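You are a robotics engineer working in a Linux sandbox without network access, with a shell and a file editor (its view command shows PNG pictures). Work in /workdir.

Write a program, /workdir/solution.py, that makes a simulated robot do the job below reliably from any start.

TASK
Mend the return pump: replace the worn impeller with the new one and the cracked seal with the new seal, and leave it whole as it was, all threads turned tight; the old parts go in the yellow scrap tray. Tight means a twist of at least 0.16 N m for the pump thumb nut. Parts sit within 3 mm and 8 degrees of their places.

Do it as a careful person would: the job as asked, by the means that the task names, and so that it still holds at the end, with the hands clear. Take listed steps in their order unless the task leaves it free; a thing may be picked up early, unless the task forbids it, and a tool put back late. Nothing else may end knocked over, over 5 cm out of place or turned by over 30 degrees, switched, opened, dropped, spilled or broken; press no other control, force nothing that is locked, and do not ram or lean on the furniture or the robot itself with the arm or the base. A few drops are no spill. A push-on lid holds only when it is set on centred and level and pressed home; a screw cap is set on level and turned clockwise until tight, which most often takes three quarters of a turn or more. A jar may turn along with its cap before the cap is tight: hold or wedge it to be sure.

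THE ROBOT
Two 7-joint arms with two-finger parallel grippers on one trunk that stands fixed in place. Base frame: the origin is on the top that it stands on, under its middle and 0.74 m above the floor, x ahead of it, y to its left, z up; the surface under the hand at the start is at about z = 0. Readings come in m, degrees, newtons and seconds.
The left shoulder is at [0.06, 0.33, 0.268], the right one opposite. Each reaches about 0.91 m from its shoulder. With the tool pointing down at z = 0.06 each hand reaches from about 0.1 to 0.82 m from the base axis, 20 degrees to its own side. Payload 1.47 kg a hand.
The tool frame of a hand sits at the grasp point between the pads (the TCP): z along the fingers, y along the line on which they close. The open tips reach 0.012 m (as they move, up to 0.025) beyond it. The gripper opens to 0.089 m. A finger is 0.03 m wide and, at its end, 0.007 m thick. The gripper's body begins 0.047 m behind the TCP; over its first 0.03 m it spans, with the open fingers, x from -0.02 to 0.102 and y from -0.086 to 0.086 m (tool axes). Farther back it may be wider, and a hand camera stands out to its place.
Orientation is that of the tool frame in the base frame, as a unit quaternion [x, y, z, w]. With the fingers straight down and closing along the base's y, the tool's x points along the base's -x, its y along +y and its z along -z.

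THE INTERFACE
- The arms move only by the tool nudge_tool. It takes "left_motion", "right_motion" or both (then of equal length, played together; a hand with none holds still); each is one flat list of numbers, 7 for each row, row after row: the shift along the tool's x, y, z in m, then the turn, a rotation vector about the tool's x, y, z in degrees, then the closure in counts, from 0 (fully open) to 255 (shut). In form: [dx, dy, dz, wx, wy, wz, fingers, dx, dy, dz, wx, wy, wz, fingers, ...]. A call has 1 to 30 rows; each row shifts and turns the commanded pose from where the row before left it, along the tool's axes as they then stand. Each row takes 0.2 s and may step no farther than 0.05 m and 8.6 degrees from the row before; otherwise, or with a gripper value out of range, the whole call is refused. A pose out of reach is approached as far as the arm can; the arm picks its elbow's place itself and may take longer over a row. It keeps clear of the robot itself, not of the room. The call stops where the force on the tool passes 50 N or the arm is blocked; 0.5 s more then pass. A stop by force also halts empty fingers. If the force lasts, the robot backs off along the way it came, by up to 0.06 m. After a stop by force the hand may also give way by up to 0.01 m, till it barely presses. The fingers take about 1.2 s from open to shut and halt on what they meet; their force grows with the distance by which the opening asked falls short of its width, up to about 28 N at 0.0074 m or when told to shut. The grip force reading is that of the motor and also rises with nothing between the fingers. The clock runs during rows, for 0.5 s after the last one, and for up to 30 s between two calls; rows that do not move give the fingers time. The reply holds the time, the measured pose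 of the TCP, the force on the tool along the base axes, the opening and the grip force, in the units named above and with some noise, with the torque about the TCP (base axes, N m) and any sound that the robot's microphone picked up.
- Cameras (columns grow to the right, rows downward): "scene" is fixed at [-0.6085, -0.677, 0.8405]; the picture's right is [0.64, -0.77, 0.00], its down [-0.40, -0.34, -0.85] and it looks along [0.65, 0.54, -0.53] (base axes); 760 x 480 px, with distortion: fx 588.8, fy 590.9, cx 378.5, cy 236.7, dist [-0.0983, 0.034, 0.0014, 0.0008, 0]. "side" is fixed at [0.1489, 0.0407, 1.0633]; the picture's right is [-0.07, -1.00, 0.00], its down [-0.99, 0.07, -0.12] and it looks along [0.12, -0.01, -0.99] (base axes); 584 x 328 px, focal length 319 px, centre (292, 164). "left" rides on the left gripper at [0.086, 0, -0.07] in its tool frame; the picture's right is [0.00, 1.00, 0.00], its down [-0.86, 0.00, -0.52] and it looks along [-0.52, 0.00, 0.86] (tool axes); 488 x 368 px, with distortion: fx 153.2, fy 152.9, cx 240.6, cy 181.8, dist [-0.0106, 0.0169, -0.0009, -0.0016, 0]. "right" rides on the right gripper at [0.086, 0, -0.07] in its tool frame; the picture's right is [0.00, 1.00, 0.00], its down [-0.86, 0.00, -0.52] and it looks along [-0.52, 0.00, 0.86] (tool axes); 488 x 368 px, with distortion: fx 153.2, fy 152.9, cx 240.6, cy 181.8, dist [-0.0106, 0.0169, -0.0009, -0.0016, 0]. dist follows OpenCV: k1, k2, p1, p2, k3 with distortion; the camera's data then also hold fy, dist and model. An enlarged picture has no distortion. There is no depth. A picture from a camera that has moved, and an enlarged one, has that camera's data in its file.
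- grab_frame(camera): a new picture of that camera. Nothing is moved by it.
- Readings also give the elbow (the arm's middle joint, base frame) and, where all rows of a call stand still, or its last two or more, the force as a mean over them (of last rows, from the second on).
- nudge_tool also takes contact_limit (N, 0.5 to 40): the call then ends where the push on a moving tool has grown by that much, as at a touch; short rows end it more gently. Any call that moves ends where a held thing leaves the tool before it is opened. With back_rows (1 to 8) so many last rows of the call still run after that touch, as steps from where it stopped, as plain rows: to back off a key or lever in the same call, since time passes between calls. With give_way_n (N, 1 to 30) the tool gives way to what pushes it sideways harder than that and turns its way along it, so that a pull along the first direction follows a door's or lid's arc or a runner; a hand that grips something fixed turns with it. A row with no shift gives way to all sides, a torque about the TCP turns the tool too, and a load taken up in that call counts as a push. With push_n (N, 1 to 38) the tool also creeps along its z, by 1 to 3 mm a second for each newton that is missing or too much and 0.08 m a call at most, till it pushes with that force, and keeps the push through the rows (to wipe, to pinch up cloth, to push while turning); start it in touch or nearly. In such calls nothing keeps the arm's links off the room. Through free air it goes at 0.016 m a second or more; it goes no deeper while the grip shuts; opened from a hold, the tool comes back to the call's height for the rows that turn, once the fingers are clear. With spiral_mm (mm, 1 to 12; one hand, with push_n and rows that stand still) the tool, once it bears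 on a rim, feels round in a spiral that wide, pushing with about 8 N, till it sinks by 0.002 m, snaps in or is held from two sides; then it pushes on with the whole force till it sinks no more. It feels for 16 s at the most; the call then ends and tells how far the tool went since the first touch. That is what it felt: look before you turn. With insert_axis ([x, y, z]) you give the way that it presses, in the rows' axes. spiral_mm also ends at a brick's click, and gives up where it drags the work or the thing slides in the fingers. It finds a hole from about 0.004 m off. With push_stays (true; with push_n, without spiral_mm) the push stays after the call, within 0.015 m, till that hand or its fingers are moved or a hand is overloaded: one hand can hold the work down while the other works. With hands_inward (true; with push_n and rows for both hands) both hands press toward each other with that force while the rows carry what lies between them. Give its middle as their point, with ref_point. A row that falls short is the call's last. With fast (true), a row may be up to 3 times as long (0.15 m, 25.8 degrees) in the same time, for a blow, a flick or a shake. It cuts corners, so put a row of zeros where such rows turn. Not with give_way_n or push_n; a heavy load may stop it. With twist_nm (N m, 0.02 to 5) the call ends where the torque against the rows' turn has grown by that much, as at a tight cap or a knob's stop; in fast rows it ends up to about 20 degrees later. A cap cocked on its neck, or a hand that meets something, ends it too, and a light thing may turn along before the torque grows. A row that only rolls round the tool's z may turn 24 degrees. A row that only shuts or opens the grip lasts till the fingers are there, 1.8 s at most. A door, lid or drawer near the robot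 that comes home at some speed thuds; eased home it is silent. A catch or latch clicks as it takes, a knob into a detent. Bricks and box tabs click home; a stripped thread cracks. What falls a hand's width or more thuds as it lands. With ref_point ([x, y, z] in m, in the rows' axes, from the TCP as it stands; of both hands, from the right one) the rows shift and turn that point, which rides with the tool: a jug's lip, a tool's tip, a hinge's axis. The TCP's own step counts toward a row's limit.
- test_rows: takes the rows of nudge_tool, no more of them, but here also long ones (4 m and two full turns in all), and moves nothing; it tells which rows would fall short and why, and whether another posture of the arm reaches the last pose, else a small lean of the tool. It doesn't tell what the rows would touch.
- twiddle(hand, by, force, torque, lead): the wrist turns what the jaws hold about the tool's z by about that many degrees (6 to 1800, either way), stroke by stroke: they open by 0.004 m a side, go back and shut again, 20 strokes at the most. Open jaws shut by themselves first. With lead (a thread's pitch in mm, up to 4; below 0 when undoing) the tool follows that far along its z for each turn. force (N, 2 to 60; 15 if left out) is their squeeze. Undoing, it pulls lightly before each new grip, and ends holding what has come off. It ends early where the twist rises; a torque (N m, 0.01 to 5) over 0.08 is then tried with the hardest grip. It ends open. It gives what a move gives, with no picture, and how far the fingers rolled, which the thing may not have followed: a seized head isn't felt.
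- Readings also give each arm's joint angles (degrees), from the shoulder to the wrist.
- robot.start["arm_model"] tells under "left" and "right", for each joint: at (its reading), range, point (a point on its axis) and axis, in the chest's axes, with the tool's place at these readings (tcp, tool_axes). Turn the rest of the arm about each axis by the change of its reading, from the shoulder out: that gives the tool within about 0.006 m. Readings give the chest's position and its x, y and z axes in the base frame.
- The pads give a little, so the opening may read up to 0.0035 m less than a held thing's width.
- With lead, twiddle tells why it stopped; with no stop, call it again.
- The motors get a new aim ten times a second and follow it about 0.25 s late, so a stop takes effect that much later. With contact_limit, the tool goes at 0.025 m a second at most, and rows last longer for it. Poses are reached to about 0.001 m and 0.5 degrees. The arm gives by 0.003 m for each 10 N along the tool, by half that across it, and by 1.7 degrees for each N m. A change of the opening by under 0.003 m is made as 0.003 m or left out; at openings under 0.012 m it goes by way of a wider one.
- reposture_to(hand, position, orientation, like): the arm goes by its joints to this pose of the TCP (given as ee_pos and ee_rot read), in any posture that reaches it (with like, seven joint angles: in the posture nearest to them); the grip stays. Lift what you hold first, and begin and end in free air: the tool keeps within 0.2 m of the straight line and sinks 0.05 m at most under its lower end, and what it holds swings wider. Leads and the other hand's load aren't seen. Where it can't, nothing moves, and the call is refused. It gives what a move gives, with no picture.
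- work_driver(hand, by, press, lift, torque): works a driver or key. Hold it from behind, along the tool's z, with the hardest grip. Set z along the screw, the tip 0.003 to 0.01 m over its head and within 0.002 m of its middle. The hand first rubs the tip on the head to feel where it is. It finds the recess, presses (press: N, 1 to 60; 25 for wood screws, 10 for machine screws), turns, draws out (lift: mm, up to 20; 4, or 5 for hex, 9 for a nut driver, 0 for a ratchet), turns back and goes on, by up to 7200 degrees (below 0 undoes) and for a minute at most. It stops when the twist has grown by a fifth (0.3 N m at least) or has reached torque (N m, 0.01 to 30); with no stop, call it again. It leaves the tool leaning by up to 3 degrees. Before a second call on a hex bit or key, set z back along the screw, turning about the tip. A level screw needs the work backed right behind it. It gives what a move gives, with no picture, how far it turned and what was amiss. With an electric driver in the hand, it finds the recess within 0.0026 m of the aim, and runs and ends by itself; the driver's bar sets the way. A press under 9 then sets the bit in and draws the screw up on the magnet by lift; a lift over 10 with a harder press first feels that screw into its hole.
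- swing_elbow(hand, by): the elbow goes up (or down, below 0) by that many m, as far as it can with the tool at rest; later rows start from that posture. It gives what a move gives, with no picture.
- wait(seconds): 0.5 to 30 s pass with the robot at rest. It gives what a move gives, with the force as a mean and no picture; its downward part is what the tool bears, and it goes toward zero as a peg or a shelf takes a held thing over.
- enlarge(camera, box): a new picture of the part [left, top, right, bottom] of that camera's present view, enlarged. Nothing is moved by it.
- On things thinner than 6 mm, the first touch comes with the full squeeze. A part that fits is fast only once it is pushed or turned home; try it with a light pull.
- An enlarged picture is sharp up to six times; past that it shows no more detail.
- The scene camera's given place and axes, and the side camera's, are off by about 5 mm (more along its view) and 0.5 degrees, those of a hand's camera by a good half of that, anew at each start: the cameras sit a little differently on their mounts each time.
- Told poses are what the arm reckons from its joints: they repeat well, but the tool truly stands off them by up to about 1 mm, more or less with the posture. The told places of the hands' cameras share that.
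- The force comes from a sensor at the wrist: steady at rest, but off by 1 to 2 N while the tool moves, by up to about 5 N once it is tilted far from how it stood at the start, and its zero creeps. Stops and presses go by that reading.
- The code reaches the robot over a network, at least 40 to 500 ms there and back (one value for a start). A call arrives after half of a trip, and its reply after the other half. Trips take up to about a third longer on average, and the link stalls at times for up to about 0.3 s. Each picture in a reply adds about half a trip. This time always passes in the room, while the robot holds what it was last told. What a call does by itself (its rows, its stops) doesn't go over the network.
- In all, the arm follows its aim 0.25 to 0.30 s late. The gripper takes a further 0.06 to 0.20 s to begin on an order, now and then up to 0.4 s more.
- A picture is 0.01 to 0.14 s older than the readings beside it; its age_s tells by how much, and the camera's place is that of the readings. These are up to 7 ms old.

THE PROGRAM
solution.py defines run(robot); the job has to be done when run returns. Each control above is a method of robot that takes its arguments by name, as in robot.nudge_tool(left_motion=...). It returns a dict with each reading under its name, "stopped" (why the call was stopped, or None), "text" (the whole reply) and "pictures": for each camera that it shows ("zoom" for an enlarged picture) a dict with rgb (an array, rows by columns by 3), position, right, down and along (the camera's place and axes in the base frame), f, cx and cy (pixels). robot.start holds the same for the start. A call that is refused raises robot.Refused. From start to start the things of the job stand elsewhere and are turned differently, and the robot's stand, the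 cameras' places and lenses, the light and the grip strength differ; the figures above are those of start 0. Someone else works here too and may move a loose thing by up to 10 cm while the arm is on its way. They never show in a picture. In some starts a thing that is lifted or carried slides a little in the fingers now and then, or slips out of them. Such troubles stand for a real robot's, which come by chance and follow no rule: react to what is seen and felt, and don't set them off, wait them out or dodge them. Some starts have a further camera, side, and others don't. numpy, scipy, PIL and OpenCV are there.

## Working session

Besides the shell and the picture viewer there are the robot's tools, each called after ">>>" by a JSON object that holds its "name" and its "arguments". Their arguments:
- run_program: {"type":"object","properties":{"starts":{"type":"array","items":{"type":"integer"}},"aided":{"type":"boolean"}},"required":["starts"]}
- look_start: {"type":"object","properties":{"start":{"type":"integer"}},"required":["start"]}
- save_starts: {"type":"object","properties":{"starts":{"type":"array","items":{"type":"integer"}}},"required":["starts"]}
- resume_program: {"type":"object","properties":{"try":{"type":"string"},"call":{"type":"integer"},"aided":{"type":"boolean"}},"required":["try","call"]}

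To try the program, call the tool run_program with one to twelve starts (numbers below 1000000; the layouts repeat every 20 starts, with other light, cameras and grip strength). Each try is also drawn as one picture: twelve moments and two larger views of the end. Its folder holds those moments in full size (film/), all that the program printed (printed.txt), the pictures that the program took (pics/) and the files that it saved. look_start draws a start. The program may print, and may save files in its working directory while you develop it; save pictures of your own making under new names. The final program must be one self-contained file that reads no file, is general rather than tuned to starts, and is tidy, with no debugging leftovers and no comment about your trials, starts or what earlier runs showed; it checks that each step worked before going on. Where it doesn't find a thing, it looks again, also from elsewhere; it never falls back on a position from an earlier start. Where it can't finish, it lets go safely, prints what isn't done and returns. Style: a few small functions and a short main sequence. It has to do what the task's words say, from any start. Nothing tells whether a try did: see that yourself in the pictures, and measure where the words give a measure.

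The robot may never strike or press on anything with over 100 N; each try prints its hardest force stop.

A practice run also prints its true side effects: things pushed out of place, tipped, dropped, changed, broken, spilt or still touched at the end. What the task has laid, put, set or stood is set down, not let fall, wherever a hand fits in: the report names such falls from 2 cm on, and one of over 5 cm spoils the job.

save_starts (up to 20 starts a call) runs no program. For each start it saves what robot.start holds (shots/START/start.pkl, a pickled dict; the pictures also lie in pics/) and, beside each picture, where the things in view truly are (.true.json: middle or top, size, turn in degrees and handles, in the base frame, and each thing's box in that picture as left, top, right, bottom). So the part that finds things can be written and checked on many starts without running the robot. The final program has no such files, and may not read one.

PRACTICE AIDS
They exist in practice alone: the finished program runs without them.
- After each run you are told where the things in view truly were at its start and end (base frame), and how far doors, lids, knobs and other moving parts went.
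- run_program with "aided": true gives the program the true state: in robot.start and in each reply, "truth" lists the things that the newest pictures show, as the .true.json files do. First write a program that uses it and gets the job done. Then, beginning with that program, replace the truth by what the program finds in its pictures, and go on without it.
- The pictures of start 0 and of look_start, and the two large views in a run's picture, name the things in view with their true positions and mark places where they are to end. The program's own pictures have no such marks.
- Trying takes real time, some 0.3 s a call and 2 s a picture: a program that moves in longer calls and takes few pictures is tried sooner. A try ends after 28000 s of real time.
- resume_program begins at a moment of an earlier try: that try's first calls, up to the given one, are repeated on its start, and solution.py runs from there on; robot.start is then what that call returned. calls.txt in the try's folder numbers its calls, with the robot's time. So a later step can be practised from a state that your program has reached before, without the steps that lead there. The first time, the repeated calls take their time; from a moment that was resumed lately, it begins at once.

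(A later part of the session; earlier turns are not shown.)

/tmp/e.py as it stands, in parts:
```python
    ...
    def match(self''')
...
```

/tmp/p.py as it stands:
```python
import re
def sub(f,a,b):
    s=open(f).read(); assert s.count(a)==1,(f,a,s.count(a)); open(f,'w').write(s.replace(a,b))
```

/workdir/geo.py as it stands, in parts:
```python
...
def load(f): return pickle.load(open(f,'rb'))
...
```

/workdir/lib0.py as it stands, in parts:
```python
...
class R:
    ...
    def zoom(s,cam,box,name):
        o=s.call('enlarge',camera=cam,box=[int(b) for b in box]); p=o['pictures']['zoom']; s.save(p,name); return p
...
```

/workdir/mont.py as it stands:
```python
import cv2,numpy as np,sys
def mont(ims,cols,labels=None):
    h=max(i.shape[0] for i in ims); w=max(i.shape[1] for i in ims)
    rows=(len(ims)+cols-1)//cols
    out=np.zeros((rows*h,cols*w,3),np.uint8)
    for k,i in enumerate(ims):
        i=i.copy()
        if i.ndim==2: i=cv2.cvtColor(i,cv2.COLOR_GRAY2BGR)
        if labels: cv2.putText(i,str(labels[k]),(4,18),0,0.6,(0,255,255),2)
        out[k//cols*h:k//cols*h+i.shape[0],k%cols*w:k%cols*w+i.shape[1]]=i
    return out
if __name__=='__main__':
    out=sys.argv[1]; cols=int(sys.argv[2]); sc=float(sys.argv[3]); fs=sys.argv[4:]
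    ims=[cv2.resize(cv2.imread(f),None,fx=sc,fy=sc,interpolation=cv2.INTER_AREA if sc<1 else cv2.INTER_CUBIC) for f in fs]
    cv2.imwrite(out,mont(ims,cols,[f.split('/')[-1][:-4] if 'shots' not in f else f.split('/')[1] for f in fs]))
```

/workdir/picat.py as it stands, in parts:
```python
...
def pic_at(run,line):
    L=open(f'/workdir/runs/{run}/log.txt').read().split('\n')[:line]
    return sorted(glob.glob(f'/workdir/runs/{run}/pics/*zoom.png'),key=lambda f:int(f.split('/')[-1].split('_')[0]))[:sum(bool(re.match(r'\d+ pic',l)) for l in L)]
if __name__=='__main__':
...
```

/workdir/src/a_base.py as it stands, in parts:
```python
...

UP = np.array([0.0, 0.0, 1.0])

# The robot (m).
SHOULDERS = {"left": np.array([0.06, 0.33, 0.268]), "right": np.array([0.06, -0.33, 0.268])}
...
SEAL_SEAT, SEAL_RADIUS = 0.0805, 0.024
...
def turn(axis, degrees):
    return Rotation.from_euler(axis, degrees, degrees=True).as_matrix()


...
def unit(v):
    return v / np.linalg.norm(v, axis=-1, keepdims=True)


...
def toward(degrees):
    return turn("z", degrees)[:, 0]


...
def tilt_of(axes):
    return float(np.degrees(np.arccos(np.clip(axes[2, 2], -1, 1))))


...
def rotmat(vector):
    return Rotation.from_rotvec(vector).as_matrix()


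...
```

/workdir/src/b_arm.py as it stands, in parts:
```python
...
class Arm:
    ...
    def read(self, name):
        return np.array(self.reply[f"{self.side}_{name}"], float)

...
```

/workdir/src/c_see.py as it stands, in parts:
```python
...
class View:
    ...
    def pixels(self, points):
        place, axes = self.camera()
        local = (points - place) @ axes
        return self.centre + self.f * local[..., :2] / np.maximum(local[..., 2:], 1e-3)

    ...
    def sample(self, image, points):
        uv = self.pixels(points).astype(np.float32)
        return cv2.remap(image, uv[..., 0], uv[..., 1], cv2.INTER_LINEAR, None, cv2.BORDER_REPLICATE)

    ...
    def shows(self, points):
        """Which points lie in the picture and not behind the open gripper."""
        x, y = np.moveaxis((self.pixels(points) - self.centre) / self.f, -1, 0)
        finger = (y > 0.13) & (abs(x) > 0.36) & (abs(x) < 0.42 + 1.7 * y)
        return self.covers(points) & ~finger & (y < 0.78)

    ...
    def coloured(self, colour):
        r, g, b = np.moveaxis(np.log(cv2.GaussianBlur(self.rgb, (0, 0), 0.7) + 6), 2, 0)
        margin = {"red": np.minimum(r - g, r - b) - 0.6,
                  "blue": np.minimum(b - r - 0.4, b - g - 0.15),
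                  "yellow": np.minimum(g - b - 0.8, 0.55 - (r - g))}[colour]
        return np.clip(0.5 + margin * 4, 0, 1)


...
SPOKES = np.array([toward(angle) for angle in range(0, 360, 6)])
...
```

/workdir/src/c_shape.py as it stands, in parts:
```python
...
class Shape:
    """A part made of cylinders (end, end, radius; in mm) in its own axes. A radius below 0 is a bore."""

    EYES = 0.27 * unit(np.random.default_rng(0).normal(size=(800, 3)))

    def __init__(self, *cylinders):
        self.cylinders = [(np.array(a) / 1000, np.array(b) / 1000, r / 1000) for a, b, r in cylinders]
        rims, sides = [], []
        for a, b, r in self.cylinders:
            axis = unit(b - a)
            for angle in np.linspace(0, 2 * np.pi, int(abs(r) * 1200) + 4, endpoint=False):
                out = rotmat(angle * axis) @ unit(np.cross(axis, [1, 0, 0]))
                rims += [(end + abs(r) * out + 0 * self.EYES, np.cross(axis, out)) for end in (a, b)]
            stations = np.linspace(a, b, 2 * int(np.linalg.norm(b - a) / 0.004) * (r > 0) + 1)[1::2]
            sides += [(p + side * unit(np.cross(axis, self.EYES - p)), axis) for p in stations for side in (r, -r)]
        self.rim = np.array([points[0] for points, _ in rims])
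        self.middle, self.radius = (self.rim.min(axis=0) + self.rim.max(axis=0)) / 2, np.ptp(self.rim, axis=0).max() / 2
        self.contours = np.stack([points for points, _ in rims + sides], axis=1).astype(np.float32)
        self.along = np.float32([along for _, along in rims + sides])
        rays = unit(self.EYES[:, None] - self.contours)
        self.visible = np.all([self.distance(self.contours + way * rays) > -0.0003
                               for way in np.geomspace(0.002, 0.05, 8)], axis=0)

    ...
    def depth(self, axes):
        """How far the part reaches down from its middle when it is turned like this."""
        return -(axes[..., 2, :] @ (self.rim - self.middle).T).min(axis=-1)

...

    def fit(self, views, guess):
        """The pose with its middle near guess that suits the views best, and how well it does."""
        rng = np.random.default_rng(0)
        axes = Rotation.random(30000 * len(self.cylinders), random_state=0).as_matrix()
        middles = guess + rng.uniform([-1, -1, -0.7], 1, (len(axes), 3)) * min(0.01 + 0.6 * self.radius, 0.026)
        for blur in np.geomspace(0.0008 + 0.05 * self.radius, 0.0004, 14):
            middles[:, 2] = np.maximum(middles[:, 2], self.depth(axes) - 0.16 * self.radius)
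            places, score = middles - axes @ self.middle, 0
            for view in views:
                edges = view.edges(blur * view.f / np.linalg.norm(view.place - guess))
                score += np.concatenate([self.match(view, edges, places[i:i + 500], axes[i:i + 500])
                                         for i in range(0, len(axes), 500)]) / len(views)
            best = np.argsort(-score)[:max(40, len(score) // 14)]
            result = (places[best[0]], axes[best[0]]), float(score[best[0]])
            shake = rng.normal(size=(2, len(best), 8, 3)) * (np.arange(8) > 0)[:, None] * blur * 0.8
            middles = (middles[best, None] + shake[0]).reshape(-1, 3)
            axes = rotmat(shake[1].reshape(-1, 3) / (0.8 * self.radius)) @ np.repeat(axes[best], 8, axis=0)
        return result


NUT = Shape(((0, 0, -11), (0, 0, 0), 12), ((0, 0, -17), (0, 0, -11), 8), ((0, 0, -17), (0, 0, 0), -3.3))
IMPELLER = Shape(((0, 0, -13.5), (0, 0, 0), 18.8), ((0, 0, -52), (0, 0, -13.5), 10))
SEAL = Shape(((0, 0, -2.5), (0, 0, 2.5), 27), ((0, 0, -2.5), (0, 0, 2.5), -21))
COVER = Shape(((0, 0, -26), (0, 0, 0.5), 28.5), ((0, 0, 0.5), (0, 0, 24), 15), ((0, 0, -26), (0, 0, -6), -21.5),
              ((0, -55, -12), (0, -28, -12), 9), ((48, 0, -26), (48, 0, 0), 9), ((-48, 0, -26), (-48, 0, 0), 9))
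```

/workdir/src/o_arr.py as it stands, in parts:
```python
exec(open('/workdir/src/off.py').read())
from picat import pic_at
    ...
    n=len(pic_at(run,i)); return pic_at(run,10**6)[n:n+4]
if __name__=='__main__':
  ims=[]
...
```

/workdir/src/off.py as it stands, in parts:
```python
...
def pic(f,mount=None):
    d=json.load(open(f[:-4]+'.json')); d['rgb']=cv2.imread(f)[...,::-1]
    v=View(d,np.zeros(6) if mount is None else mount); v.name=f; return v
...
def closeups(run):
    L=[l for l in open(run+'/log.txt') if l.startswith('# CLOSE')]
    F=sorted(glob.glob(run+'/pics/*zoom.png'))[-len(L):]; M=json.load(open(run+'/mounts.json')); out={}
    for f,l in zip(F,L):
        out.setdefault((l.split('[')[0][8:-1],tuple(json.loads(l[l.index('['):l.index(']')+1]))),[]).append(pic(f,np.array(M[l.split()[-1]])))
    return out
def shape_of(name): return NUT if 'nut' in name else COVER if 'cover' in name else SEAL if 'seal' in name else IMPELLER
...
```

```bash
cd /workdir; cat > src/o_refit.py <<'EOF'
exec(open('/workdir/src/off.py').read())
import re,pickle
def fits(run):
    F=sorted(glob.glob(f'{run}/pics/*zoom.png'),key=lambda f:int(f.split('/')[-1].split('_')[0])); k=0; recent=[]; M={}; last={}; out=[]; pump=None
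    for n,l in enumerate(open(run+'/log.txt'),1):
        m=re.match(r'\d+ pic (\w+)',l)
        if m: recent.append((F[k] if k<len(F) else None,m[1])); k+=1
        m=re.match(r'# calibrated (\w+) \d \[(.*?)\]',l)
        if m: x=np.array(m[2].split(),float)/1000; M[m[1]]=x[:6]; pump=x[6:].reshape(2,2)
        m=re.match(r'   T (.*?) (\[.*\]) (\S+) (\S+)',l)
        if m: key=m[1].replace('pump ',''); last[key]=(last.get(key,[])+[(json.loads(m[2]),m[4])])[-(3 if 'nut' in key else 1):]
        m=re.match(r'# fit (.*?) guess \[(.*?)\] (\d) score (\S+) \[(.*?)\] (\d+)',l)
        if m and all(f for f,_ in recent[-3:]):
            g=np.array(m[2].split(),float); p=np.array(m[5].split(),float)
            T=min(last.get(m[1],[([9,9,9],0)]),key=lambda t:np.linalg.norm(p-t[0]))
            out.append(dict(run=run,line=n,name=m[1],guess=g,score=float(m[4]),at=p,tilt=int(m[6]),true=T,pump=pump,pics=[(f,M.get(s,np.zeros(6))) for f,s in recent[-6:]],n=int(m[3])))
        if l.startswith('# '): recent=[]
    return out
def views_of(e):
    return [v for v in (pic(f,m) for f,m in e['pics']) if v.shows(e['guess'])][-e['n']:]
if __name__=='__main__':
    E=[e for r in sorted(glob.glob('runs/03[67]_*')) for e in fits(r)]
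    pickle.dump(E,open('/tmp/fits.pkl','wb'))
    import collections
    C=collections.defaultdict(list)
    for e in E: C[e['name'],bool(np.linalg.norm(e['at']-e['true'][0])<0.012)].append(e['score'])
    for k in sorted(C): print(k,len(C[k]),np.sort(C[k]).round(2).tolist())
EOF
python3 src/o_refit.py
```

```text
('cover', False) 97 [0.09, 0.09, 0.09, 0.09, 0.09, 0.09, 0.17, 0.17, 0.17, 0.17, 0.17, 0.18, 0.18, 0.18, 0.18, 0.19, 0.19, 0.19, 0.19, 0.21, 0.22, 0.22, 0.22, 0.22, 0.22, 0.23, 0.28, 0.28, 0.28, 0.29, 0.29, 0.29, 0.29, 0.29, 0.29, 0.29, 0.3, 0.3, 0.3, 0.3, 0.3, 0.3, 0.3, 0.3, 0.3, 0.3, 0.3, 0.3, 0.3, 0.31, 0.31, 0.31, 0.31, 0.31, 0.31, 0.31, 0.31, 0.31, 0.31, 0.32, 0.32, 0.32, 0.32, 0.32, 0.32, 0.32, 0.32, 0.33, 0.33, 0.33, 0.33, 0.33, 0.33, 0.33, 0.33, 0.33, 0.33, 0.34, 0.35, 0.35, 0.37, 0.37, 0.4, 0.4, 0.42, 0.43, 0.43, 0.43, 0.43, 0.44, 0.44, 0.44, 0.44, 0.44, 0.44, 0.45, 0.47]
('cover', True) 35 [0.39, 0.39, 0.39, 0.39, 0.39, 0.39, 0.39, 0.4, 0.4, 0.4, 0.4, 0.4, 0.41, 0.43, 0.43, 0.44, 0.44, 0.45, 0.45, 0.46, 0.46, 0.47, 0.47, 0.49, 0.51, 0.52, 0.55, 0.56, 0.56, 0.56, 0.56, 0.57, 0.57, 0.57, 0.58]
('cracked seal', False) 1 [0.57]
('cracked seal', True) 4 [0.7, 0.88, 0.89, 0.9]
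('new impeller', False) 9 [0.12, 0.25, 0.28, 0.32, 0.33, 0.51, 0.53, 0.53, 0.73]
('new impeller', True) 32 [0.26, 0.27, 0.27, 0.35, 0.35, 0.37, 0.38, 0.39, 0.39, 0.39, 0.4, 0.4, 0.41, 0.42, 0.42, 0.42, 0.44, 0.47, 0.49, 0.49, 0.5, 0.53, 0.54, 0.55, 0.55, 0.56, 0.56, 0.57, 0.58, 0.59, 0.61, 0.77]
('new seal', False) 4 [0.37, 0.37, 0.38, 0.4]
('new seal', True) 13 [0.84, 0.84, 0.86, 0.9, 0.93, 0.94, 0.94, 0.94, 0.95, 0.95, 0.95, 0.95, 0.95]
('thumb nut', False) 16 [0.0, 0.0, 0.02, 0.03, 0.11, 0.13, 0.25, 0.26, 0.27, 0.29, 0.33, 0.37, 0.44, 0.44, 0.44, 0.44]
('thumb nut', True) 17 [0.48, 0.49, 0.54, 0.55, 0.65, 0.65, 0.67, 0.68, 0.69, 0.69, 0.7, 0.7, 0.7, 0.71, 0.72, 0.74, 0.76]
('worn impeller', False) 50 [0.08, 0.27, 0.27, 0.28, 0.28, 0.28, 0.28, 0.29, 0.29, 0.29, 0.3, 0.3, 0.31, 0.31, 0.31, 0.31, 0.31, 0.31, 0.32, 0.32, 0.32, 0.32, 0.32, 0.32, 0.33, 0.33, 0.33, 0.33, 0.34, 0.34, 0.34, 0.35, 0.36, 0.37, 0.37, 0.38, 0.4, 0.42, 0.45, 0.45, 0.46, 0.46, 0.46, 0.47, 0.49, 0.5, 0.51, 0.51, 0.51, 0.52]
('worn impeller', True) 20 [0.35, 0.37, 0.39, 0.39, 0.4, 0.4, 0.4, 0.4, 0.41, 0.42, 0.42, 0.42, 0.42, 0.44, 0.44, 0.44, 0.46, 0.5, 0.5, 0.53]
```

```bash
cd /workdir; cat > /tmp/show.py <<'EOF'
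exec(open('/workdir/src/o_refit.py').read().split("if __name__")[0])
E=pickle.load(open('/tmp/fits.pkl','rb'))
seen=set(); ims=[]; lab=[]
for e in E:
    ok=np.linalg.norm(e['at']-e['true'][0])<0.012
    key=(e['run'],e['name'],tuple((e['at']/0.02).round()))
    if key in seen or not eval(sys.argv[1]): continue
    seen.add(key); V=views_of(e); v=V[len(V)//2]; im=cv2.imread(v.name)
    for p,c in ((e['at'],(0,0,255)),(np.array(e['true'][0]),(0,255,0))):
        u=v.pixels(p); 
        if abs(u).max()<5000: cv2.circle(im,(int(u[0]),int(u[1])),5,c,-1)
    ims.append(cv2.resize(im,(244,184),interpolation=cv2.INTER_AREA)); lab.append(f"{e['run'][-3:]}:{e['line']} {e['name'][:5]} {e['score']} {e['tilt']}/{e['true'][1]}")
print(len(ims)); cv2.imwrite('/workdir/v/a.png',mont(ims[:36],6,lab[:36]))
EOF
python3 /tmp/show.py "not ok and e['score']>=0.35"
```

```text
39
```

View /workdir/v/a.png

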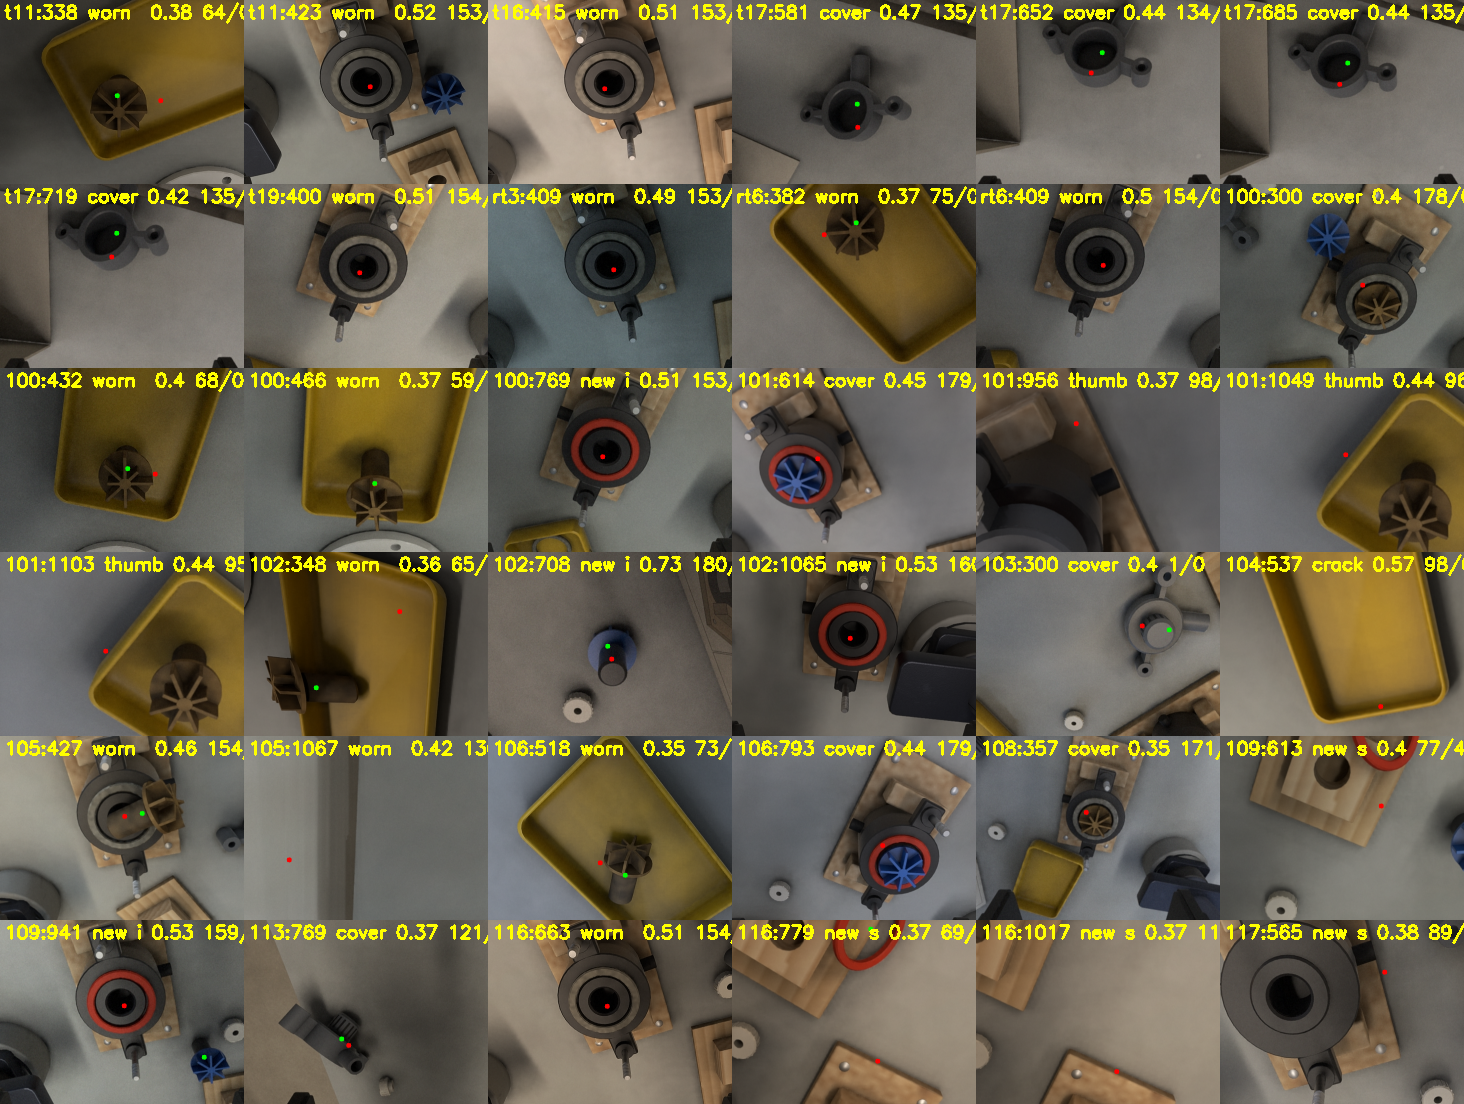

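```bash
cd /workdir; cat > /tmp/refit0.py <<'EOF'
exec(open('/workdir/src/o_refit.py').read().split("if __name__")[0])
from multiprocessing import Pool
cv2.setNumThreads(1)
E=pickle.load(open('/tmp/fits.pkl','rb')); seen=set(); U=[]
for e in E:
    key=(e['run'],e['name'],tuple((e['guess']/0.02).round()),tuple((np.array(e['true'][0])/0.01).round()))
    if key not in seen and e['score']>0.24: seen.add(key); U.append(e)
def job(e):
    e['pose'],e['score0']=shape_of(e['name']).fit(views_of(e),e['guess']); return e
print(len(U),flush=True)
U=Pool(2).map(job,U,1); pickle.dump(U,open('/tmp/fits0.pkl','wb'))
EOF
export OMP_NUM_THREADS=1 OPENBLAS_NUM_THREADS=1; time python3 /tmp/refit0.py
```

```text
191
real	9m31.835s
user	18m11.245s
sys	0m26.088s
```

```bash
cd /workdir; cat > /tmp/col.py <<'EOF'
exec(open('/workdir/src/o_refit.py').read().split("if __name__")[0])
import collections
U=pickle.load(open('/tmp/fits0.pkl','rb'))
CORE={NUT:(8,-5.5),IMPELLER:(14,-7),SEAL:(24,0),COVER:(25,-13)}
R=collections.defaultdict(list)
for e in U:
    S=shape_of(e['name']); p,ax=e['pose']; mid=p+ax@S.middle
    ok=np.linalg.norm(mid-e['true'][0])<(0.022 if S is COVER else 0.012) and abs(tilt_of(ax)-float(e['true'][1]))<12 or S is SEAL and np.linalg.norm(mid-e['true'][0])<.01
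    if not ok: continue
    r,z=CORE[S]; pts=p+(SPOKES[::4]*r+z*UP)/1000@ax.T
    for v in views_of(e):
        c=np.log(v.sample(cv2.GaussianBlur(v.rgb,(0,0),.7),pts[None])[0]+6)
        R[e['name']].append(np.c_[c[:,0]-c[:,1],c[:,1]-c[:,2],c[:,0]-c[:,2],c.mean(1)-np.median(v.light)])
for k,v in R.items():
    a=np.concatenate(v); print(k,len(v))
    for n,row in zip(('r-g','g-b','r-b','light'),np.percentile(a,[2,10,25,50,75,90,98],axis=0).T): print('   ',n,row.round(2))
EOF
python3 /tmp/col.py
```

```text
worn impeller 48
    r-g [0.16 0.2  0.23 0.27 0.31 0.34 0.38]
    g-b [0.27 0.37 0.41 0.46 0.53 0.6  0.71]
    r-b [0.44 0.59 0.65 0.73 0.84 0.92 1.08]
    light [-1.75 -1.35 -1.02 -0.7  -0.48 -0.31 -0.15]
thumb nut 51
    r-g [-0.04 -0.02  0.01  0.06  0.08  0.11  0.12]
    g-b [-0.04 -0.03  0.01  0.09  0.13  0.15  0.17]
    r-b [-0.08 -0.05  0.03  0.14  0.2   0.26  0.29]
    light [-0.25  0.14  0.26  0.31  0.36  0.41  0.49]
cracked seal 12
    r-g [0.   0.01 0.03 0.05 0.1  0.14 0.15]
    g-b [0.02 0.03 0.08 0.12 0.16 0.2  0.22]
    r-b [0.02 0.04 0.11 0.17 0.25 0.33 0.37]
    light [-0.41 -0.3  -0.2  -0.09  0.01  0.08  0.14]
new seal 27
    r-g [0.93 0.97 1.01 1.06 1.11 1.15 1.22]
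    g-b [0.23 0.25 0.28 0.33 0.37 0.41 0.48]
    r-b [1.16 1.23 1.3  1.39 1.49 1.56 1.69]
    light [-1.09 -0.76 -0.66 -0.59 -0.53 -0.45 -0.26]
cover 93
    r-g [-0.16 -0.1  -0.06 -0.02  0.01  0.04  0.08]
    g-b [-0.15 -0.12 -0.09 -0.05  0.01  0.04  0.09]
    r-b [-0.25 -0.22 -0.16 -0.07  0.01  0.08  0.17]
    light [-1.62 -1.18 -0.71 -0.5  -0.37 -0.25 -0.08]
new impeller 81
    r-g [-0.9  -0.76 -0.63 -0.44 -0.26 -0.11 -0.  ]
    g-b [-0.75 -0.63 -0.56 -0.49 -0.4  -0.26 -0.13]
    r-b [-1.57 -1.37 -1.2  -0.93 -0.67 -0.37 -0.14]
    light [-1.83 -1.44 -1.13 -0.85 -0.55 -0.36 -0.07]
```

```bash
cd /workdir; cp -r src old/src_037; cat > /tmp/e1.py <<'EOF'
exec(open('/tmp/p.py').read())
sub('src/c_see.py','''        margin = {"red": np.minimum(r - g, r - b) - 0.6,
                  "blue": np.minimum(b - r - 0.4, b - g - 0.15),
                  "yellow": np.minimum(g - b - 0.8, 0.55 - (r - g))}[colour]
        return np.clip(0.5 + margin * 4, 0, 1)
''','''        light, neutral = (r + g + b) / 3 - np.median(self.light), 0.45 - abs(r - b)
        margins = {"red": (r - g - 0.6, r - b - 0.6),
                   "blue": (b - r - 0.4, b - g - 0.15),
                   "yellow": (g - b - 0.8, 0.55 - (r - g)),
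                   "brown": (0.25 - abs(r - g - 0.3), 0.33 - abs(g - b - 0.52), -0.1 - light),
                   "white": (neutral, light - 0.05),
                   "grey": (neutral, light + 0.6),
                   "black": (neutral, -0.1 - light)}[colour]
        return np.clip(0.5 + 4 * np.min(margins, axis=0), 0, 1)
''')
sub('src/c_shape.py','''    """A part made of cylinders (end, end, radius; in mm) in its own axes. A radius below 0 is a bore."""
''','''    """A part made of cylinders (end, end, radius; in mm) in its own axes. A radius below 0 is a bore.
    The part shows its colour on a ring of radius core in the first cylinder."""
''')
sub('src/c_shape.py','''    def __init__(self, *cylinders):
        self.cylinders = [(np.array(a) / 1000, np.array(b) / 1000, r / 1000) for a, b, r in cylinders]
''','''    def __init__(self, core, *cylinders):
        self.cylinders = [(np.array(a) / 1000, np.array(b) / 1000, r / 1000) for a, b, r in cylinders]
        self.core = sum(self.cylinders[0][:2]) / 2 + SPOKES[::5] * core / 1000
''')
sub('src/c_shape.py','''    def fit(self, views, guess):
        """The pose with its middle near guess that suits the views best, and how well it does."""
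        rng = np.random.default_rng(0)
        axes = Rotation.random(30000 * len(self.cylinders), random_state=0).as_matrix()
        middles = guess + rng.uniform([-1, -1, -0.7], 1, (len(axes), 3)) * min(0.01 + 0.6 * self.radius, 0.026)
        for blur in np.geomspace(0.0008 + 0.05 * self.radius, 0.0004, 14):
            middles[:, 2] = np.maximum(middles[:, 2], self.depth(axes) - 0.16 * self.radius)
            places, score = middles - axes @ self.middle, 0
            for view in views:
                edges = view.edges(blur * view.f / np.linalg.norm(view.place - guess))
                score += np.concatenate([self.match(view, edges, places[i:i + 500], axes[i:i + 500])
                                         for i in range(0, len(axes), 500)]) / len(views)
            best = np.argsort(-score)[:max(40, len(score) // 14)]
            result = (places[best[0]], axes[best[0]]), float(score[best[0]])
            shake = rng.normal(size=(2, len(best), 8, 3)) * (np.arange(8) > 0)[:, None] * blur * 0.8
''','''    def rate(self, views, images, taken, places, axes):
        """How well these poses suit the edges and colours of the views, where nothing else has taken the room."""
        cores = places[:, None] + self.core @ axes.swapaxes(1, 2)
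        share = np.mean([view.sample(mask, cores) for view, (_, mask) in zip(views, images)], axis=(0, 2))
        score = np.minimum(share / 0.75, 1) * ~taken(cores).any(axis=1)
        live = score >= min(0.3, score.max())
        score[live] *= np.mean([self.match(v, edges, places[live], axes[live]) for v, (edges, _) in zip(views, images)], axis=0)
        return score * live

    def fit(self, views, guess, colour, taken):
        """The pose with its middle near guess that suits the views best, and how well it does."""
        axes, masks = Rotation.random(40000 * len(self.cylinders), RANDOM).as_matrix(), [v.coloured(colour) for v in views]
        middles = guess + RANDOM.uniform([-1, -1, -0.7], 1, (len(axes), 3)) * min(0.01 + 0.6 * self.radius, 0.026)
        for blur in np.geomspace(0.0008 + 0.05 * self.radius, 0.0004, 14):
            middles[:, 2] = np.maximum(middles[:, 2], self.depth(axes) - 0.16 * self.radius)
            places = middles - axes @ self.middle
            images = [(v.edges(blur * v.f / np.linalg.norm(v.place - guess)), mask) for v, mask in zip(views, masks)]
            score = np.concatenate([self.rate(views, images, taken, places[i:i + 1000], axes[i:i + 1000])
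                                    for i in range(0, len(axes), 1000)])
            best = np.argsort(-score)[:max(40, len(score) // 16)]
            result = (places[best[0]], axes[best[0]]), float(score[best[0]])
            shake = RANDOM.normal(size=(2, len(best), 8, 3)) * (np.arange(8) > 0)[:, None] * blur * 0.8
''')
sub('src/c_shape.py','EYES = 0.27 * unit(np.random.default_rng(0).normal(size=(800, 3)))','EYES = 0.27 * unit(RANDOM.normal(size=(800, 3)))')
sub('src/c_shape.py','NUT = Shape(((','NUT = Shape(8, ((')
sub('src/c_shape.py','IMPELLER = Shape(((','IMPELLER = Shape(14, ((')
sub('src/c_shape.py','SEAL = Shape(((','SEAL = Shape(24, ((')
sub('src/c_shape.py','COVER = Shape(((','COVER = Shape(25, ((')
sub('src/a_base.py','UP = np.array([0.0, 0.0, 1.0])\n','UP = np.array([0.0, 0.0, 1.0])\nRANDOM = np.random.default_rng(0)\n')
EOF
python3 /tmp/e1.py
cat > /tmp/refit1.py <<'EOF'
exec(open('/workdir/src/o_refit.py').read().split("if __name__")[0])
from multiprocessing import Pool
import collections,time
cv2.setNumThreads(1)
U=pickle.load(open('/tmp/fits0.pkl','rb'))
if len(sys.argv)>1: U=[e for e in U if eval(sys.argv[1])]
COL={'thumb nut':'white','cover':'black','new impeller':'blue','worn impeller':'brown','new seal':'red','cracked seal':'grey'}
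def good(e,pose):
    S=shape_of(e['name']); p,ax=pose; mid=p+ax@S.middle; d=np.linalg.norm(mid-e['true'][0]); t=float(e['true'][1])
    return d<(0.022 if S is COVER else 0.016) and min(abs(tilt_of(ax)-t),abs(180-tilt_of(ax)-t)+999*(S is not SEAL))<12
def job(e):
    c=e['pump'].mean(0)
    def taken(p):
        r=np.hypot(p[...,0]-c[0],p[...,1]-c[1]); return (r<0.032)&(p[...,2]<SEAL_SEAT-0.007)
    t=time.time(); e['pose1'],e['score1']=shape_of(e['name']).fit(views_of(e),e['guess'],COL[e['name']],taken); e['t']=time.time()-t; return e
U=Pool(2).map(job,U,1); pickle.dump(U,open('/tmp/fits1.pkl','wb'))
C=collections.defaultdict(list)
for e in U:
    C[e['name'],good(e,e['pose1'])].append(e['score1'])
    if good(e,e['pose'])!=good(e,e['pose1']) or not good(e,e['pose1']) and e['score1']>0.3: print(e['run'][5:],e['line'],e['name'],good(e,e['pose']),round(e['score0'],2),'->',good(e,e['pose1']),round(e['score1'],2),(e['pose1'][0]+e['pose1'][1]@shape_of(e['name']).middle).round(3),round(tilt_of(e['pose1'][1])),e['true'])
for k in sorted(C): print(k,len(C[k]),np.sort(C[k]).round(2).tolist())
print(np.mean([e['t'] for e in U]))
EOF
export OMP_NUM_THREADS=1 OPENBLAS_NUM_THREADS=1; time python3 /tmp/refit1.py
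```

```text
Still running in the background as job /tmp/bash_jobs.1000/cbc46b5de41a (pid 9873).
```

```bash
cd /workdir; ./lg 037_start117 "" 75 | cut -c1-230 | tail -62; grep -n "leant" runs/037_start117/log.txt | cut -c1-200 | head
```

```text
296: in tray worn impeller .0
301: plan worn impeller right 2.78 tests 3 [([.161 .07 .108] -14 0 0 .95) ([.212 .352 .069] 60 12 12 .0)]
315: FORCED DROP worn impeller [.195 .258 .2 ]
319: TROUBLE dropped
331: in tray worn impeller .01
349: fit worn impeller guess [.211 .352 .026] 3 score .28 [.192 .375 .017] 62 TRUE [.23 .303 .02] -89.0 76
383: fit worn impeller guess [.23 .308 .008] 3 score .53 [.231 .303 .019] 76 TRUE [.23 .303 .02] -89.0 76
392: in tray cracked seal .0
396: plan cracked seal right 7.42 tests 2 [([.138 .076 .104] 9 7 0 1.55) ([.227 .301 .049] 57 17 24 4.41)]
429: set down .0223
430: TROUBLE there is no bare place for the cracked seal
444: set down .0003
459: in tray cracked seal .0
471: fit cracked seal guess [.258 .184 .002] 3 score .70 [.257 .185 .002] 4 TRUE [.257 .186 .003] -121.0 0
476: plan cracked seal right 5.38 tests 2 [([.24 .199 .026] 19 0 0 .2) ([.223 .273 .044] -65 24 24 4.03)]
498: set down .0031
512: in tray cracked seal .34
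518: plan new seal left 3.24 tests 2 [([.159 -.207 .044] -32 7 0 .0) ([.182 .058 .104] 58 7 0 1.55)]
522: sight new seal .03 [ 2.5 -1.6 -.1]
525: sight new seal .03 [-.4 .3 -.2]
541: FORCED DROP new seal [ .172 -.063 .2 ]
548: TROUBLE dropped
565: fit new seal guess [.178 .033 .002] 3 score .38 [.213 .054 .025] 89 TRUE [.705 -.341 .003] 6.0 180
598: fit new seal guess [ .682 -.332 .008] 3 score .86 [ .706 -.342 .001] 2 TRUE [.705 -.341 .003] 6.0 180
603: plan new seal right 34.99 tests 2 [([.682 -.339 .025] 97 7 0 29.62) ([.184 .069 .104] -21 7 0 1.55)]
607: sight new seal .03 [.1 .7 1.1]
610: sight new seal .03 [ .5 -.2 -.2]
635: seal touch .0029
642: seal press -.001
646: sight new seal .008 [ . -1.3 -2. ]
652: plan new impeller right 2.98 tests 2 [([.346 -.236 .064] 33 0 0 .0) ([.161 .07 .108] -14 0 0 .95)]
659: sight new impeller .03 [ 1.2 -.8 . ]
663: sight new impeller .03 [ .1 -.1 . ]
669: TROUBLE the new impeller is not in the fingers
686: fit new impeller guess [ .347 -.237 .026] 3 score .12 [ .376 -.27 .041] 68 TRUE [.404 -.322 .016] -121.0 76
712: fit new impeller guess [ .402 -.316 .008] 3 score .49 [ .404 -.32 .016] 79 TRUE [.404 -.322 .016] -121.0 76
717: plan new impeller left 3.56 tests 2 [([.389 -.298 .036] -8 45 79 .01) ([.284 -.086 .057] 41 34 0 .0)]
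737: FORCED DROP new impeller [ .376 -.272 .2 ]
742: TROUBLE dropped
759: fit new impeller guess [ .352 -.223 .026] 3 score .49 [ .373 -.255 .023] 3 TRUE [.372 -.256 .026] -107.0 0
763: plan new impeller right 3.0 tests 2 [([.372 -.256 .061] 23 0 0 .0) ([.16 .069 .108] -14 0 0 .95)]
770: sight new impeller .03 [-1.1 .6 . ]
774: sight new impeller .03 [-.7 .3 . ]
793: TROUBLE the right arm stopped in row 9 (right hand): the held thing left the tool
809: fit new impeller guess [ .258 -.077 .026] 3 score .28 [ .232 -.051 .026] 165 TRUE [.3 -.138 .016] -103.0 76
836: fit new impeller guess [ .306 -.144 .008] 3 score .56 [ .301 -.139 .014] 76 TRUE [.3 -.138 .016] -103.0 76
840: plan new impeller left 4.67 tests 2 [([.305 -.16 .041] -28 32 76 .2) ([.267 -.075 .051] -107 59 0 .11)]
867: set down .0016
885: fit new impeller guess [ .29 -.072 .026] 3 score .42 [ .287 -.07 .023] 8 TRUE [.288 -.072 .026] -28.0 0
889: plan new impeller left .59 tests 2 [([.283 -.082 .057] 63 16 8 .03) ([.283 -.078 .062] 75 11 0 .02)]
914: set down -.0027
932: fit new impeller guess [ .29 -.072 .026] 3 score .44 [ .291 -.076 .023] 6 TRUE [.291 -.077 .026] -39.0 0
937: plan new impeller right 2.27 tests 2 [([.292 -.079 .062] -93 0 0 .0) ([.161 .07 .108] -14 0 0 .95)]
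942: sight new impeller .03 [.8 1.6 . ]
946: sight new impeller .03 [ 1. -.5 . ]
970: home new impeller .0325
975: home after spiral -.0012
983: sight new impeller .008 [-.1 .3 . ]
989: plan cover right 1.3 tests 2 [([.304 .078 .059] -46 0 0 .0) ([.161 .07 .142] 76 0 0 .41)]
993: sight cover .03 None
995: sight cover .13 [-39. 4. .]
1000: plan cover right 1.77 tests 2 [([.265 .118 .059] -39 0 0 .63) ([.161 .07 .142] 76 0 0 .41)]
```

```bash
cat /tmp/bash_jobs.1000/cbc46b5de41a/stdout /tmp/bash_jobs.1000/cbc46b5de41a/stderr
```

```text
036_start11 338 worn impeller False 0.38 -> True 0.38 [0.215 0.292 0.027] 2 ([0.216, 0.292, 0.03], '0')
036_start11 390 worn impeller False 0.28 -> True 0.23 [0.225 0.286 0.041] 8 ([0.216, 0.292, 0.03], '0')
036_start16 349 worn impeller False 0.44 -> False 0.44 [0.266 0.305 0.024] 18 ([0.265, 0.297, 0.03], '0')
036_start16 374 worn impeller False 0.41 -> False 0.42 [0.265 0.304 0.023] 14 ([0.265, 0.297, 0.03], '0')
036_start17 612 cover False 0.31 -> False 0.31 [ 0.623 -0.186  0.034] 136 ([0.642, -0.192, 0.019], '136')
036_start17 685 cover False 0.47 -> True 0.51 [ 0.654 -0.187  0.019] 136 ([0.652, -0.187, 0.019], '136')
036_start17 719 cover False 0.44 -> False 0.44 [ 0.651 -0.17   0.033] 136 ([0.672, -0.17, 0.019], '136')
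036_start19 334 worn impeller False 0.46 -> False 0.46 [0.27  0.313 0.024] 21 ([0.27, 0.307, 0.03], '0')
036_start19 360 worn impeller False 0.44 -> False 0.45 [0.272 0.311 0.024] 15 ([0.27, 0.307, 0.03], '0')
036_start19 373 worn impeller False 0.29 -> True 0.41 [0.268 0.304 0.024] 6 ([0.27, 0.307, 0.03], '0')
036_start6 382 worn impeller False 0.37 -> True 0.38 [0.267 0.234 0.023] 7 ([0.267, 0.236, 0.03], '0')
037_start100 341 cover True 0.33 -> False 0.34 [ 0.392 -0.02   0.025] 9 ([0.379, -0.044, 0.025], '0')
037_start100 367 cover False 0.35 -> False 0.3 [ 0.192 -0.023  0.074] 162 ([0.379, -0.044, 0.025], '0')
037_start100 432 worn impeller False 0.39 -> False 0.34 [0.159 0.226 0.023] 14 ([0.163, 0.225, 0.03], '0')
037_start100 486 worn impeller False 0.36 -> True 0.45 [0.163 0.225 0.03 ] 1 ([0.163, 0.225, 0.03], '0')
037_start100 756 new impeller False 0.26 -> True 0.39 [ 0.307 -0.154  0.025] 3 ([0.306, -0.153, 0.026], '0')
037_start101 614 cover False 0.44 -> False 0.33 [0.239 0.046 0.053] 83 ([0.352, 0.211, 0.019], '136')
037_start102 708 new impeller False 0.73 -> False 0.51 [0.301 0.052 0.025] 180 ([0.305, 0.064, 0.031], '158')
037_start102 1038 new impeller False 0.26 -> True 0.41 [0.306 0.069 0.025] 1 ([0.306, 0.069, 0.026], '0')
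037_start103 300 cover True 0.3 -> False 0.33 [0.353 0.028 0.023] 1 ([0.349, 0.006, 0.025], '0')
037_start104 173 thumb nut False 0.33 -> False 0.33 [0.222 0.084 0.017] 106 ([0.219, 0.167, 0.012], '84')
037_start104 537 cracked seal False 0.58 -> False 0.42 [0.185 0.254 0.021] 116 ([0.037, 0.163, 0.003], '0')
037_start105 427 worn impeller False 0.44 -> True 0.41 [0.175 0.124 0.092] 72 ([0.175, 0.124, 0.092], '73')
037_start106 793 cover False 0.44 -> False 0.33 [ 0.238 -0.064  0.031] 82 ([0.467, -0.131, 0.021], '141')
037_start108 357 cover False 0.31 -> False 0.32 [ 0.157 -0.061  0.073] 164 ([0.332, -0.124, 0.034], '121')
037_start108 470 cover False 0.33 -> False 0.31 [ 0.158 -0.065  0.071] 173 ([0.33, -0.121, 0.035], '121')
037_start108 742 cover False 0.32 -> True 0.21 [ 0.32  -0.131  0.046] 121 ([0.333, -0.125, 0.035], '121')
037_start108 834 cover False 0.31 -> True 0.22 [ 0.32  -0.136  0.042] 120 ([0.333, -0.125, 0.035], '121')
037_start109 381 cover False 0.32 -> True 0.31 [0.266 0.145 0.042] 117 ([0.271, 0.13, 0.034], '121')
037_start109 456 cover True 0.47 -> False 0.4 [0.272 0.16  0.025] 1 ([0.295, 0.146, 0.025], '0')
037_start109 797 new impeller False 0.29 -> True 0.4 [ 0.137 -0.045  0.02 ] 75 ([0.135, -0.045, 0.016], '76')
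037_start109 927 new impeller False 0.34 -> True 0.41 [ 0.23  -0.039  0.023] 4 ([0.229, -0.04, 0.026], '0')
037_start116 597 worn impeller True 0.4 -> False 0.41 [0.27  0.313 0.024] 21 ([0.267, 0.306, 0.03], '0')
037_start116 624 worn impeller False 0.36 -> False 0.38 [0.27  0.311 0.024] 18 ([0.267, 0.306, 0.03], '0')
037_start116 650 worn impeller False 0.33 -> True 0.4 [0.268 0.307 0.023] 7 ([0.267, 0.306, 0.03], '0')
037_start117 1208 cover False 0.3 -> False 0.31 [0.714 0.556 0.035] 52 ([0.206, 0.197, 0.041], '90')
('cover', np.False_) 26 [0.15, 0.17, 0.18, 0.19, 0.19, 0.2, 0.21, 0.21, 0.21, 0.22, 0.23, 0.24, 0.25, 0.26, 0.29, 0.3, 0.31, 0.31, 0.31, 0.32, 0.33, 0.33, 0.33, 0.34, 0.4, 0.44]
('cover', True) 32 [0.21, 0.22, 0.3, 0.31, 0.35, 0.39, 0.39, 0.4, 0.4, 0.4, 0.4, 0.4, 0.42, 0.43, 0.44, 0.45, 0.45, 0.46, 0.47, 0.47, 0.48, 0.48, 0.51, 0.51, 0.53, 0.53, 0.55, 0.56, 0.56, 0.56, 0.57, 0.58]
('cracked seal', np.False_) 1 [0.42]
('cracked seal', True) 4 [0.7, 0.88, 0.89, 0.9]
('new impeller', False) 8 [0.0, -0.0, -0.0, 0.0, 0.02, 0.25, 0.26, 0.51]
('new impeller', True) 31 [0.36, 0.37, 0.39, 0.39, 0.39, 0.4, 0.4, 0.4, 0.41, 0.41, 0.41, 0.41, 0.41, 0.41, 0.42, 0.42, 0.42, 0.47, 0.49, 0.49, 0.49, 0.53, 0.53, 0.54, 0.54, 0.55, 0.56, 0.57, 0.58, 0.6, 0.72]
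('new seal', np.False_) 4 [0.0, 0.0, 0.02, 0.15]
('new seal', True) 9 [0.83, 0.84, 0.86, 0.94, 0.94, 0.94, 0.95, 0.96, 0.96]
('thumb nut', np.False_) 9 [0.09, 0.1, 0.12, 0.13, 0.15, 0.17, 0.21, 0.23, 0.33]
('thumb nut', True) 17 [0.29, 0.48, 0.49, 0.55, 0.64, 0.66, 0.67, 0.68, 0.69, 0.69, 0.7, 0.7, 0.71, 0.71, 0.73, 0.74, 0.75]
('worn impeller', np.False_) 28 [0.03, 0.04, 0.05, 0.05, 0.06, 0.12, 0.13, 0.13, 0.15, 0.17, 0.18, 0.2, 0.2, 0.21, 0.21, 0.25, 0.26, 0.27, 0.28, 0.28, 0.29, 0.34, 0.38, 0.41, 0.42, 0.44, 0.45, 0.46]
('worn impeller', True) 22 [0.23, 0.38, 0.38, 0.39, 0.4, 0.4, 0.41, 0.41, 0.41, 0.41, 0.42, 0.42, 0.43, 0.44, 0.44, 0.44, 0.44, 0.45, 0.46, 0.48, 0.51, 0.53]
6.719009418138035

real	10m44.466s
user	20m21.618s
sys	0m37.986s
```

```bash
cd /workdir; cat > /tmp/e2.py <<'EOF'
exec(open('/tmp/p.py').read())
sub('src/c_shape.py','int(abs(r) * 1200) + 4','int(abs(r) * 1400) + 1')
sub('src/c_shape.py','IMPELLER = Shape(14, ((0, 0, -13.5), (0, 0, 0), 18.8), ((0, 0, -52), (0, 0, -13.5), 10))',
'''IMPELLER = Shape(14, ((0, 0, -13.5), (0, 0, -11), 18.8), ((0, 0, -52), (0, 0, -13.5), 10),
                 *[(18.8 * toward(way) - 0.9 * UP, -18.8 * toward(way) - 0.9 * UP, 0.9) for way in range(0, 180, 45)])''')
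sub('src/c_shape.py','''            axes = rotmat(shake[1].reshape(-1, 3) / (0.8 * self.radius)) @ np.repeat(axes[best], 8, axis=0)
''','''            axes = rotmat(shake[1].reshape(-1, 3) / (0.8 * self.radius)) @ np.repeat(axes[best], 8, axis=0)
            axes[7::8] = axes[::8] @ turn("z", 180)
            middles[7::8] = places[best] + axes[7::8] @ self.middle
''')
EOF
python3 /tmp/e2.py; cp /tmp/fits1.pkl /tmp/fits1a.pkl
export OMP_NUM_THREADS=1 OPENBLAS_NUM_THREADS=1; time timeout 570 python3 /tmp/refit1.py "'impeller' in e['name'] and np.linalg.norm(e['guess']-e['true'][0])<0.05"
```

```text
<string>:62: RuntimeWarning: invalid value encountered in divide
multiprocessing.pool.RemoteTraceback: 
"""
Traceback (most recent call last):
  File "/tmp/refit1.py", line 15, in job
    t=time.time(); e['pose1'],e['score1']=shape_of(e['name']).fit(views_of(e),e['guess'],COL[e['name']],taken); e['t']=time.time()-t; return e
                                          ~~~~~~~~~~~~~~~~~~~~~~~^^^^^^^^^^^^^^^^^^^^^^^^^^^^^^^^^^^^^^^^^^^^^
  File "<string>", line 77, in fit
  File "<string>", line 59, in edges
cv2.error: OpenCV(4.12.0) /io/opencv/modules/imgproc/src/smooth.dispatch.cpp:293: error: (-215:Assertion failed) ksize.width > 0 && ksize.width % 2 == 1 && ksize.height > 0 && ksize.height % 2 == 1 in function 'createGaussianKernels'

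"""

The above exception was the direct cause of the following exception:

Traceback (most recent call last):
  File "/tmp/refit1.py", line 16, in <module>
    U=Pool(2).map(job,U,1); pickle.dump(U,open('/tmp/fits1.pkl','wb'))
cv2.error: OpenCV(4.12.0) /io/opencv/modules/imgproc/src/smooth.dispatch.cpp:293: error: (-215:Assertion failed) ksize.width > 0 && ksize.width % 2 == 1 && ksize.height > 0 && ksize.height % 2 == 1 in function 'createGaussianKernels'


real	0m11.742s
user	0m18.937s
sys	0m2.201s
```

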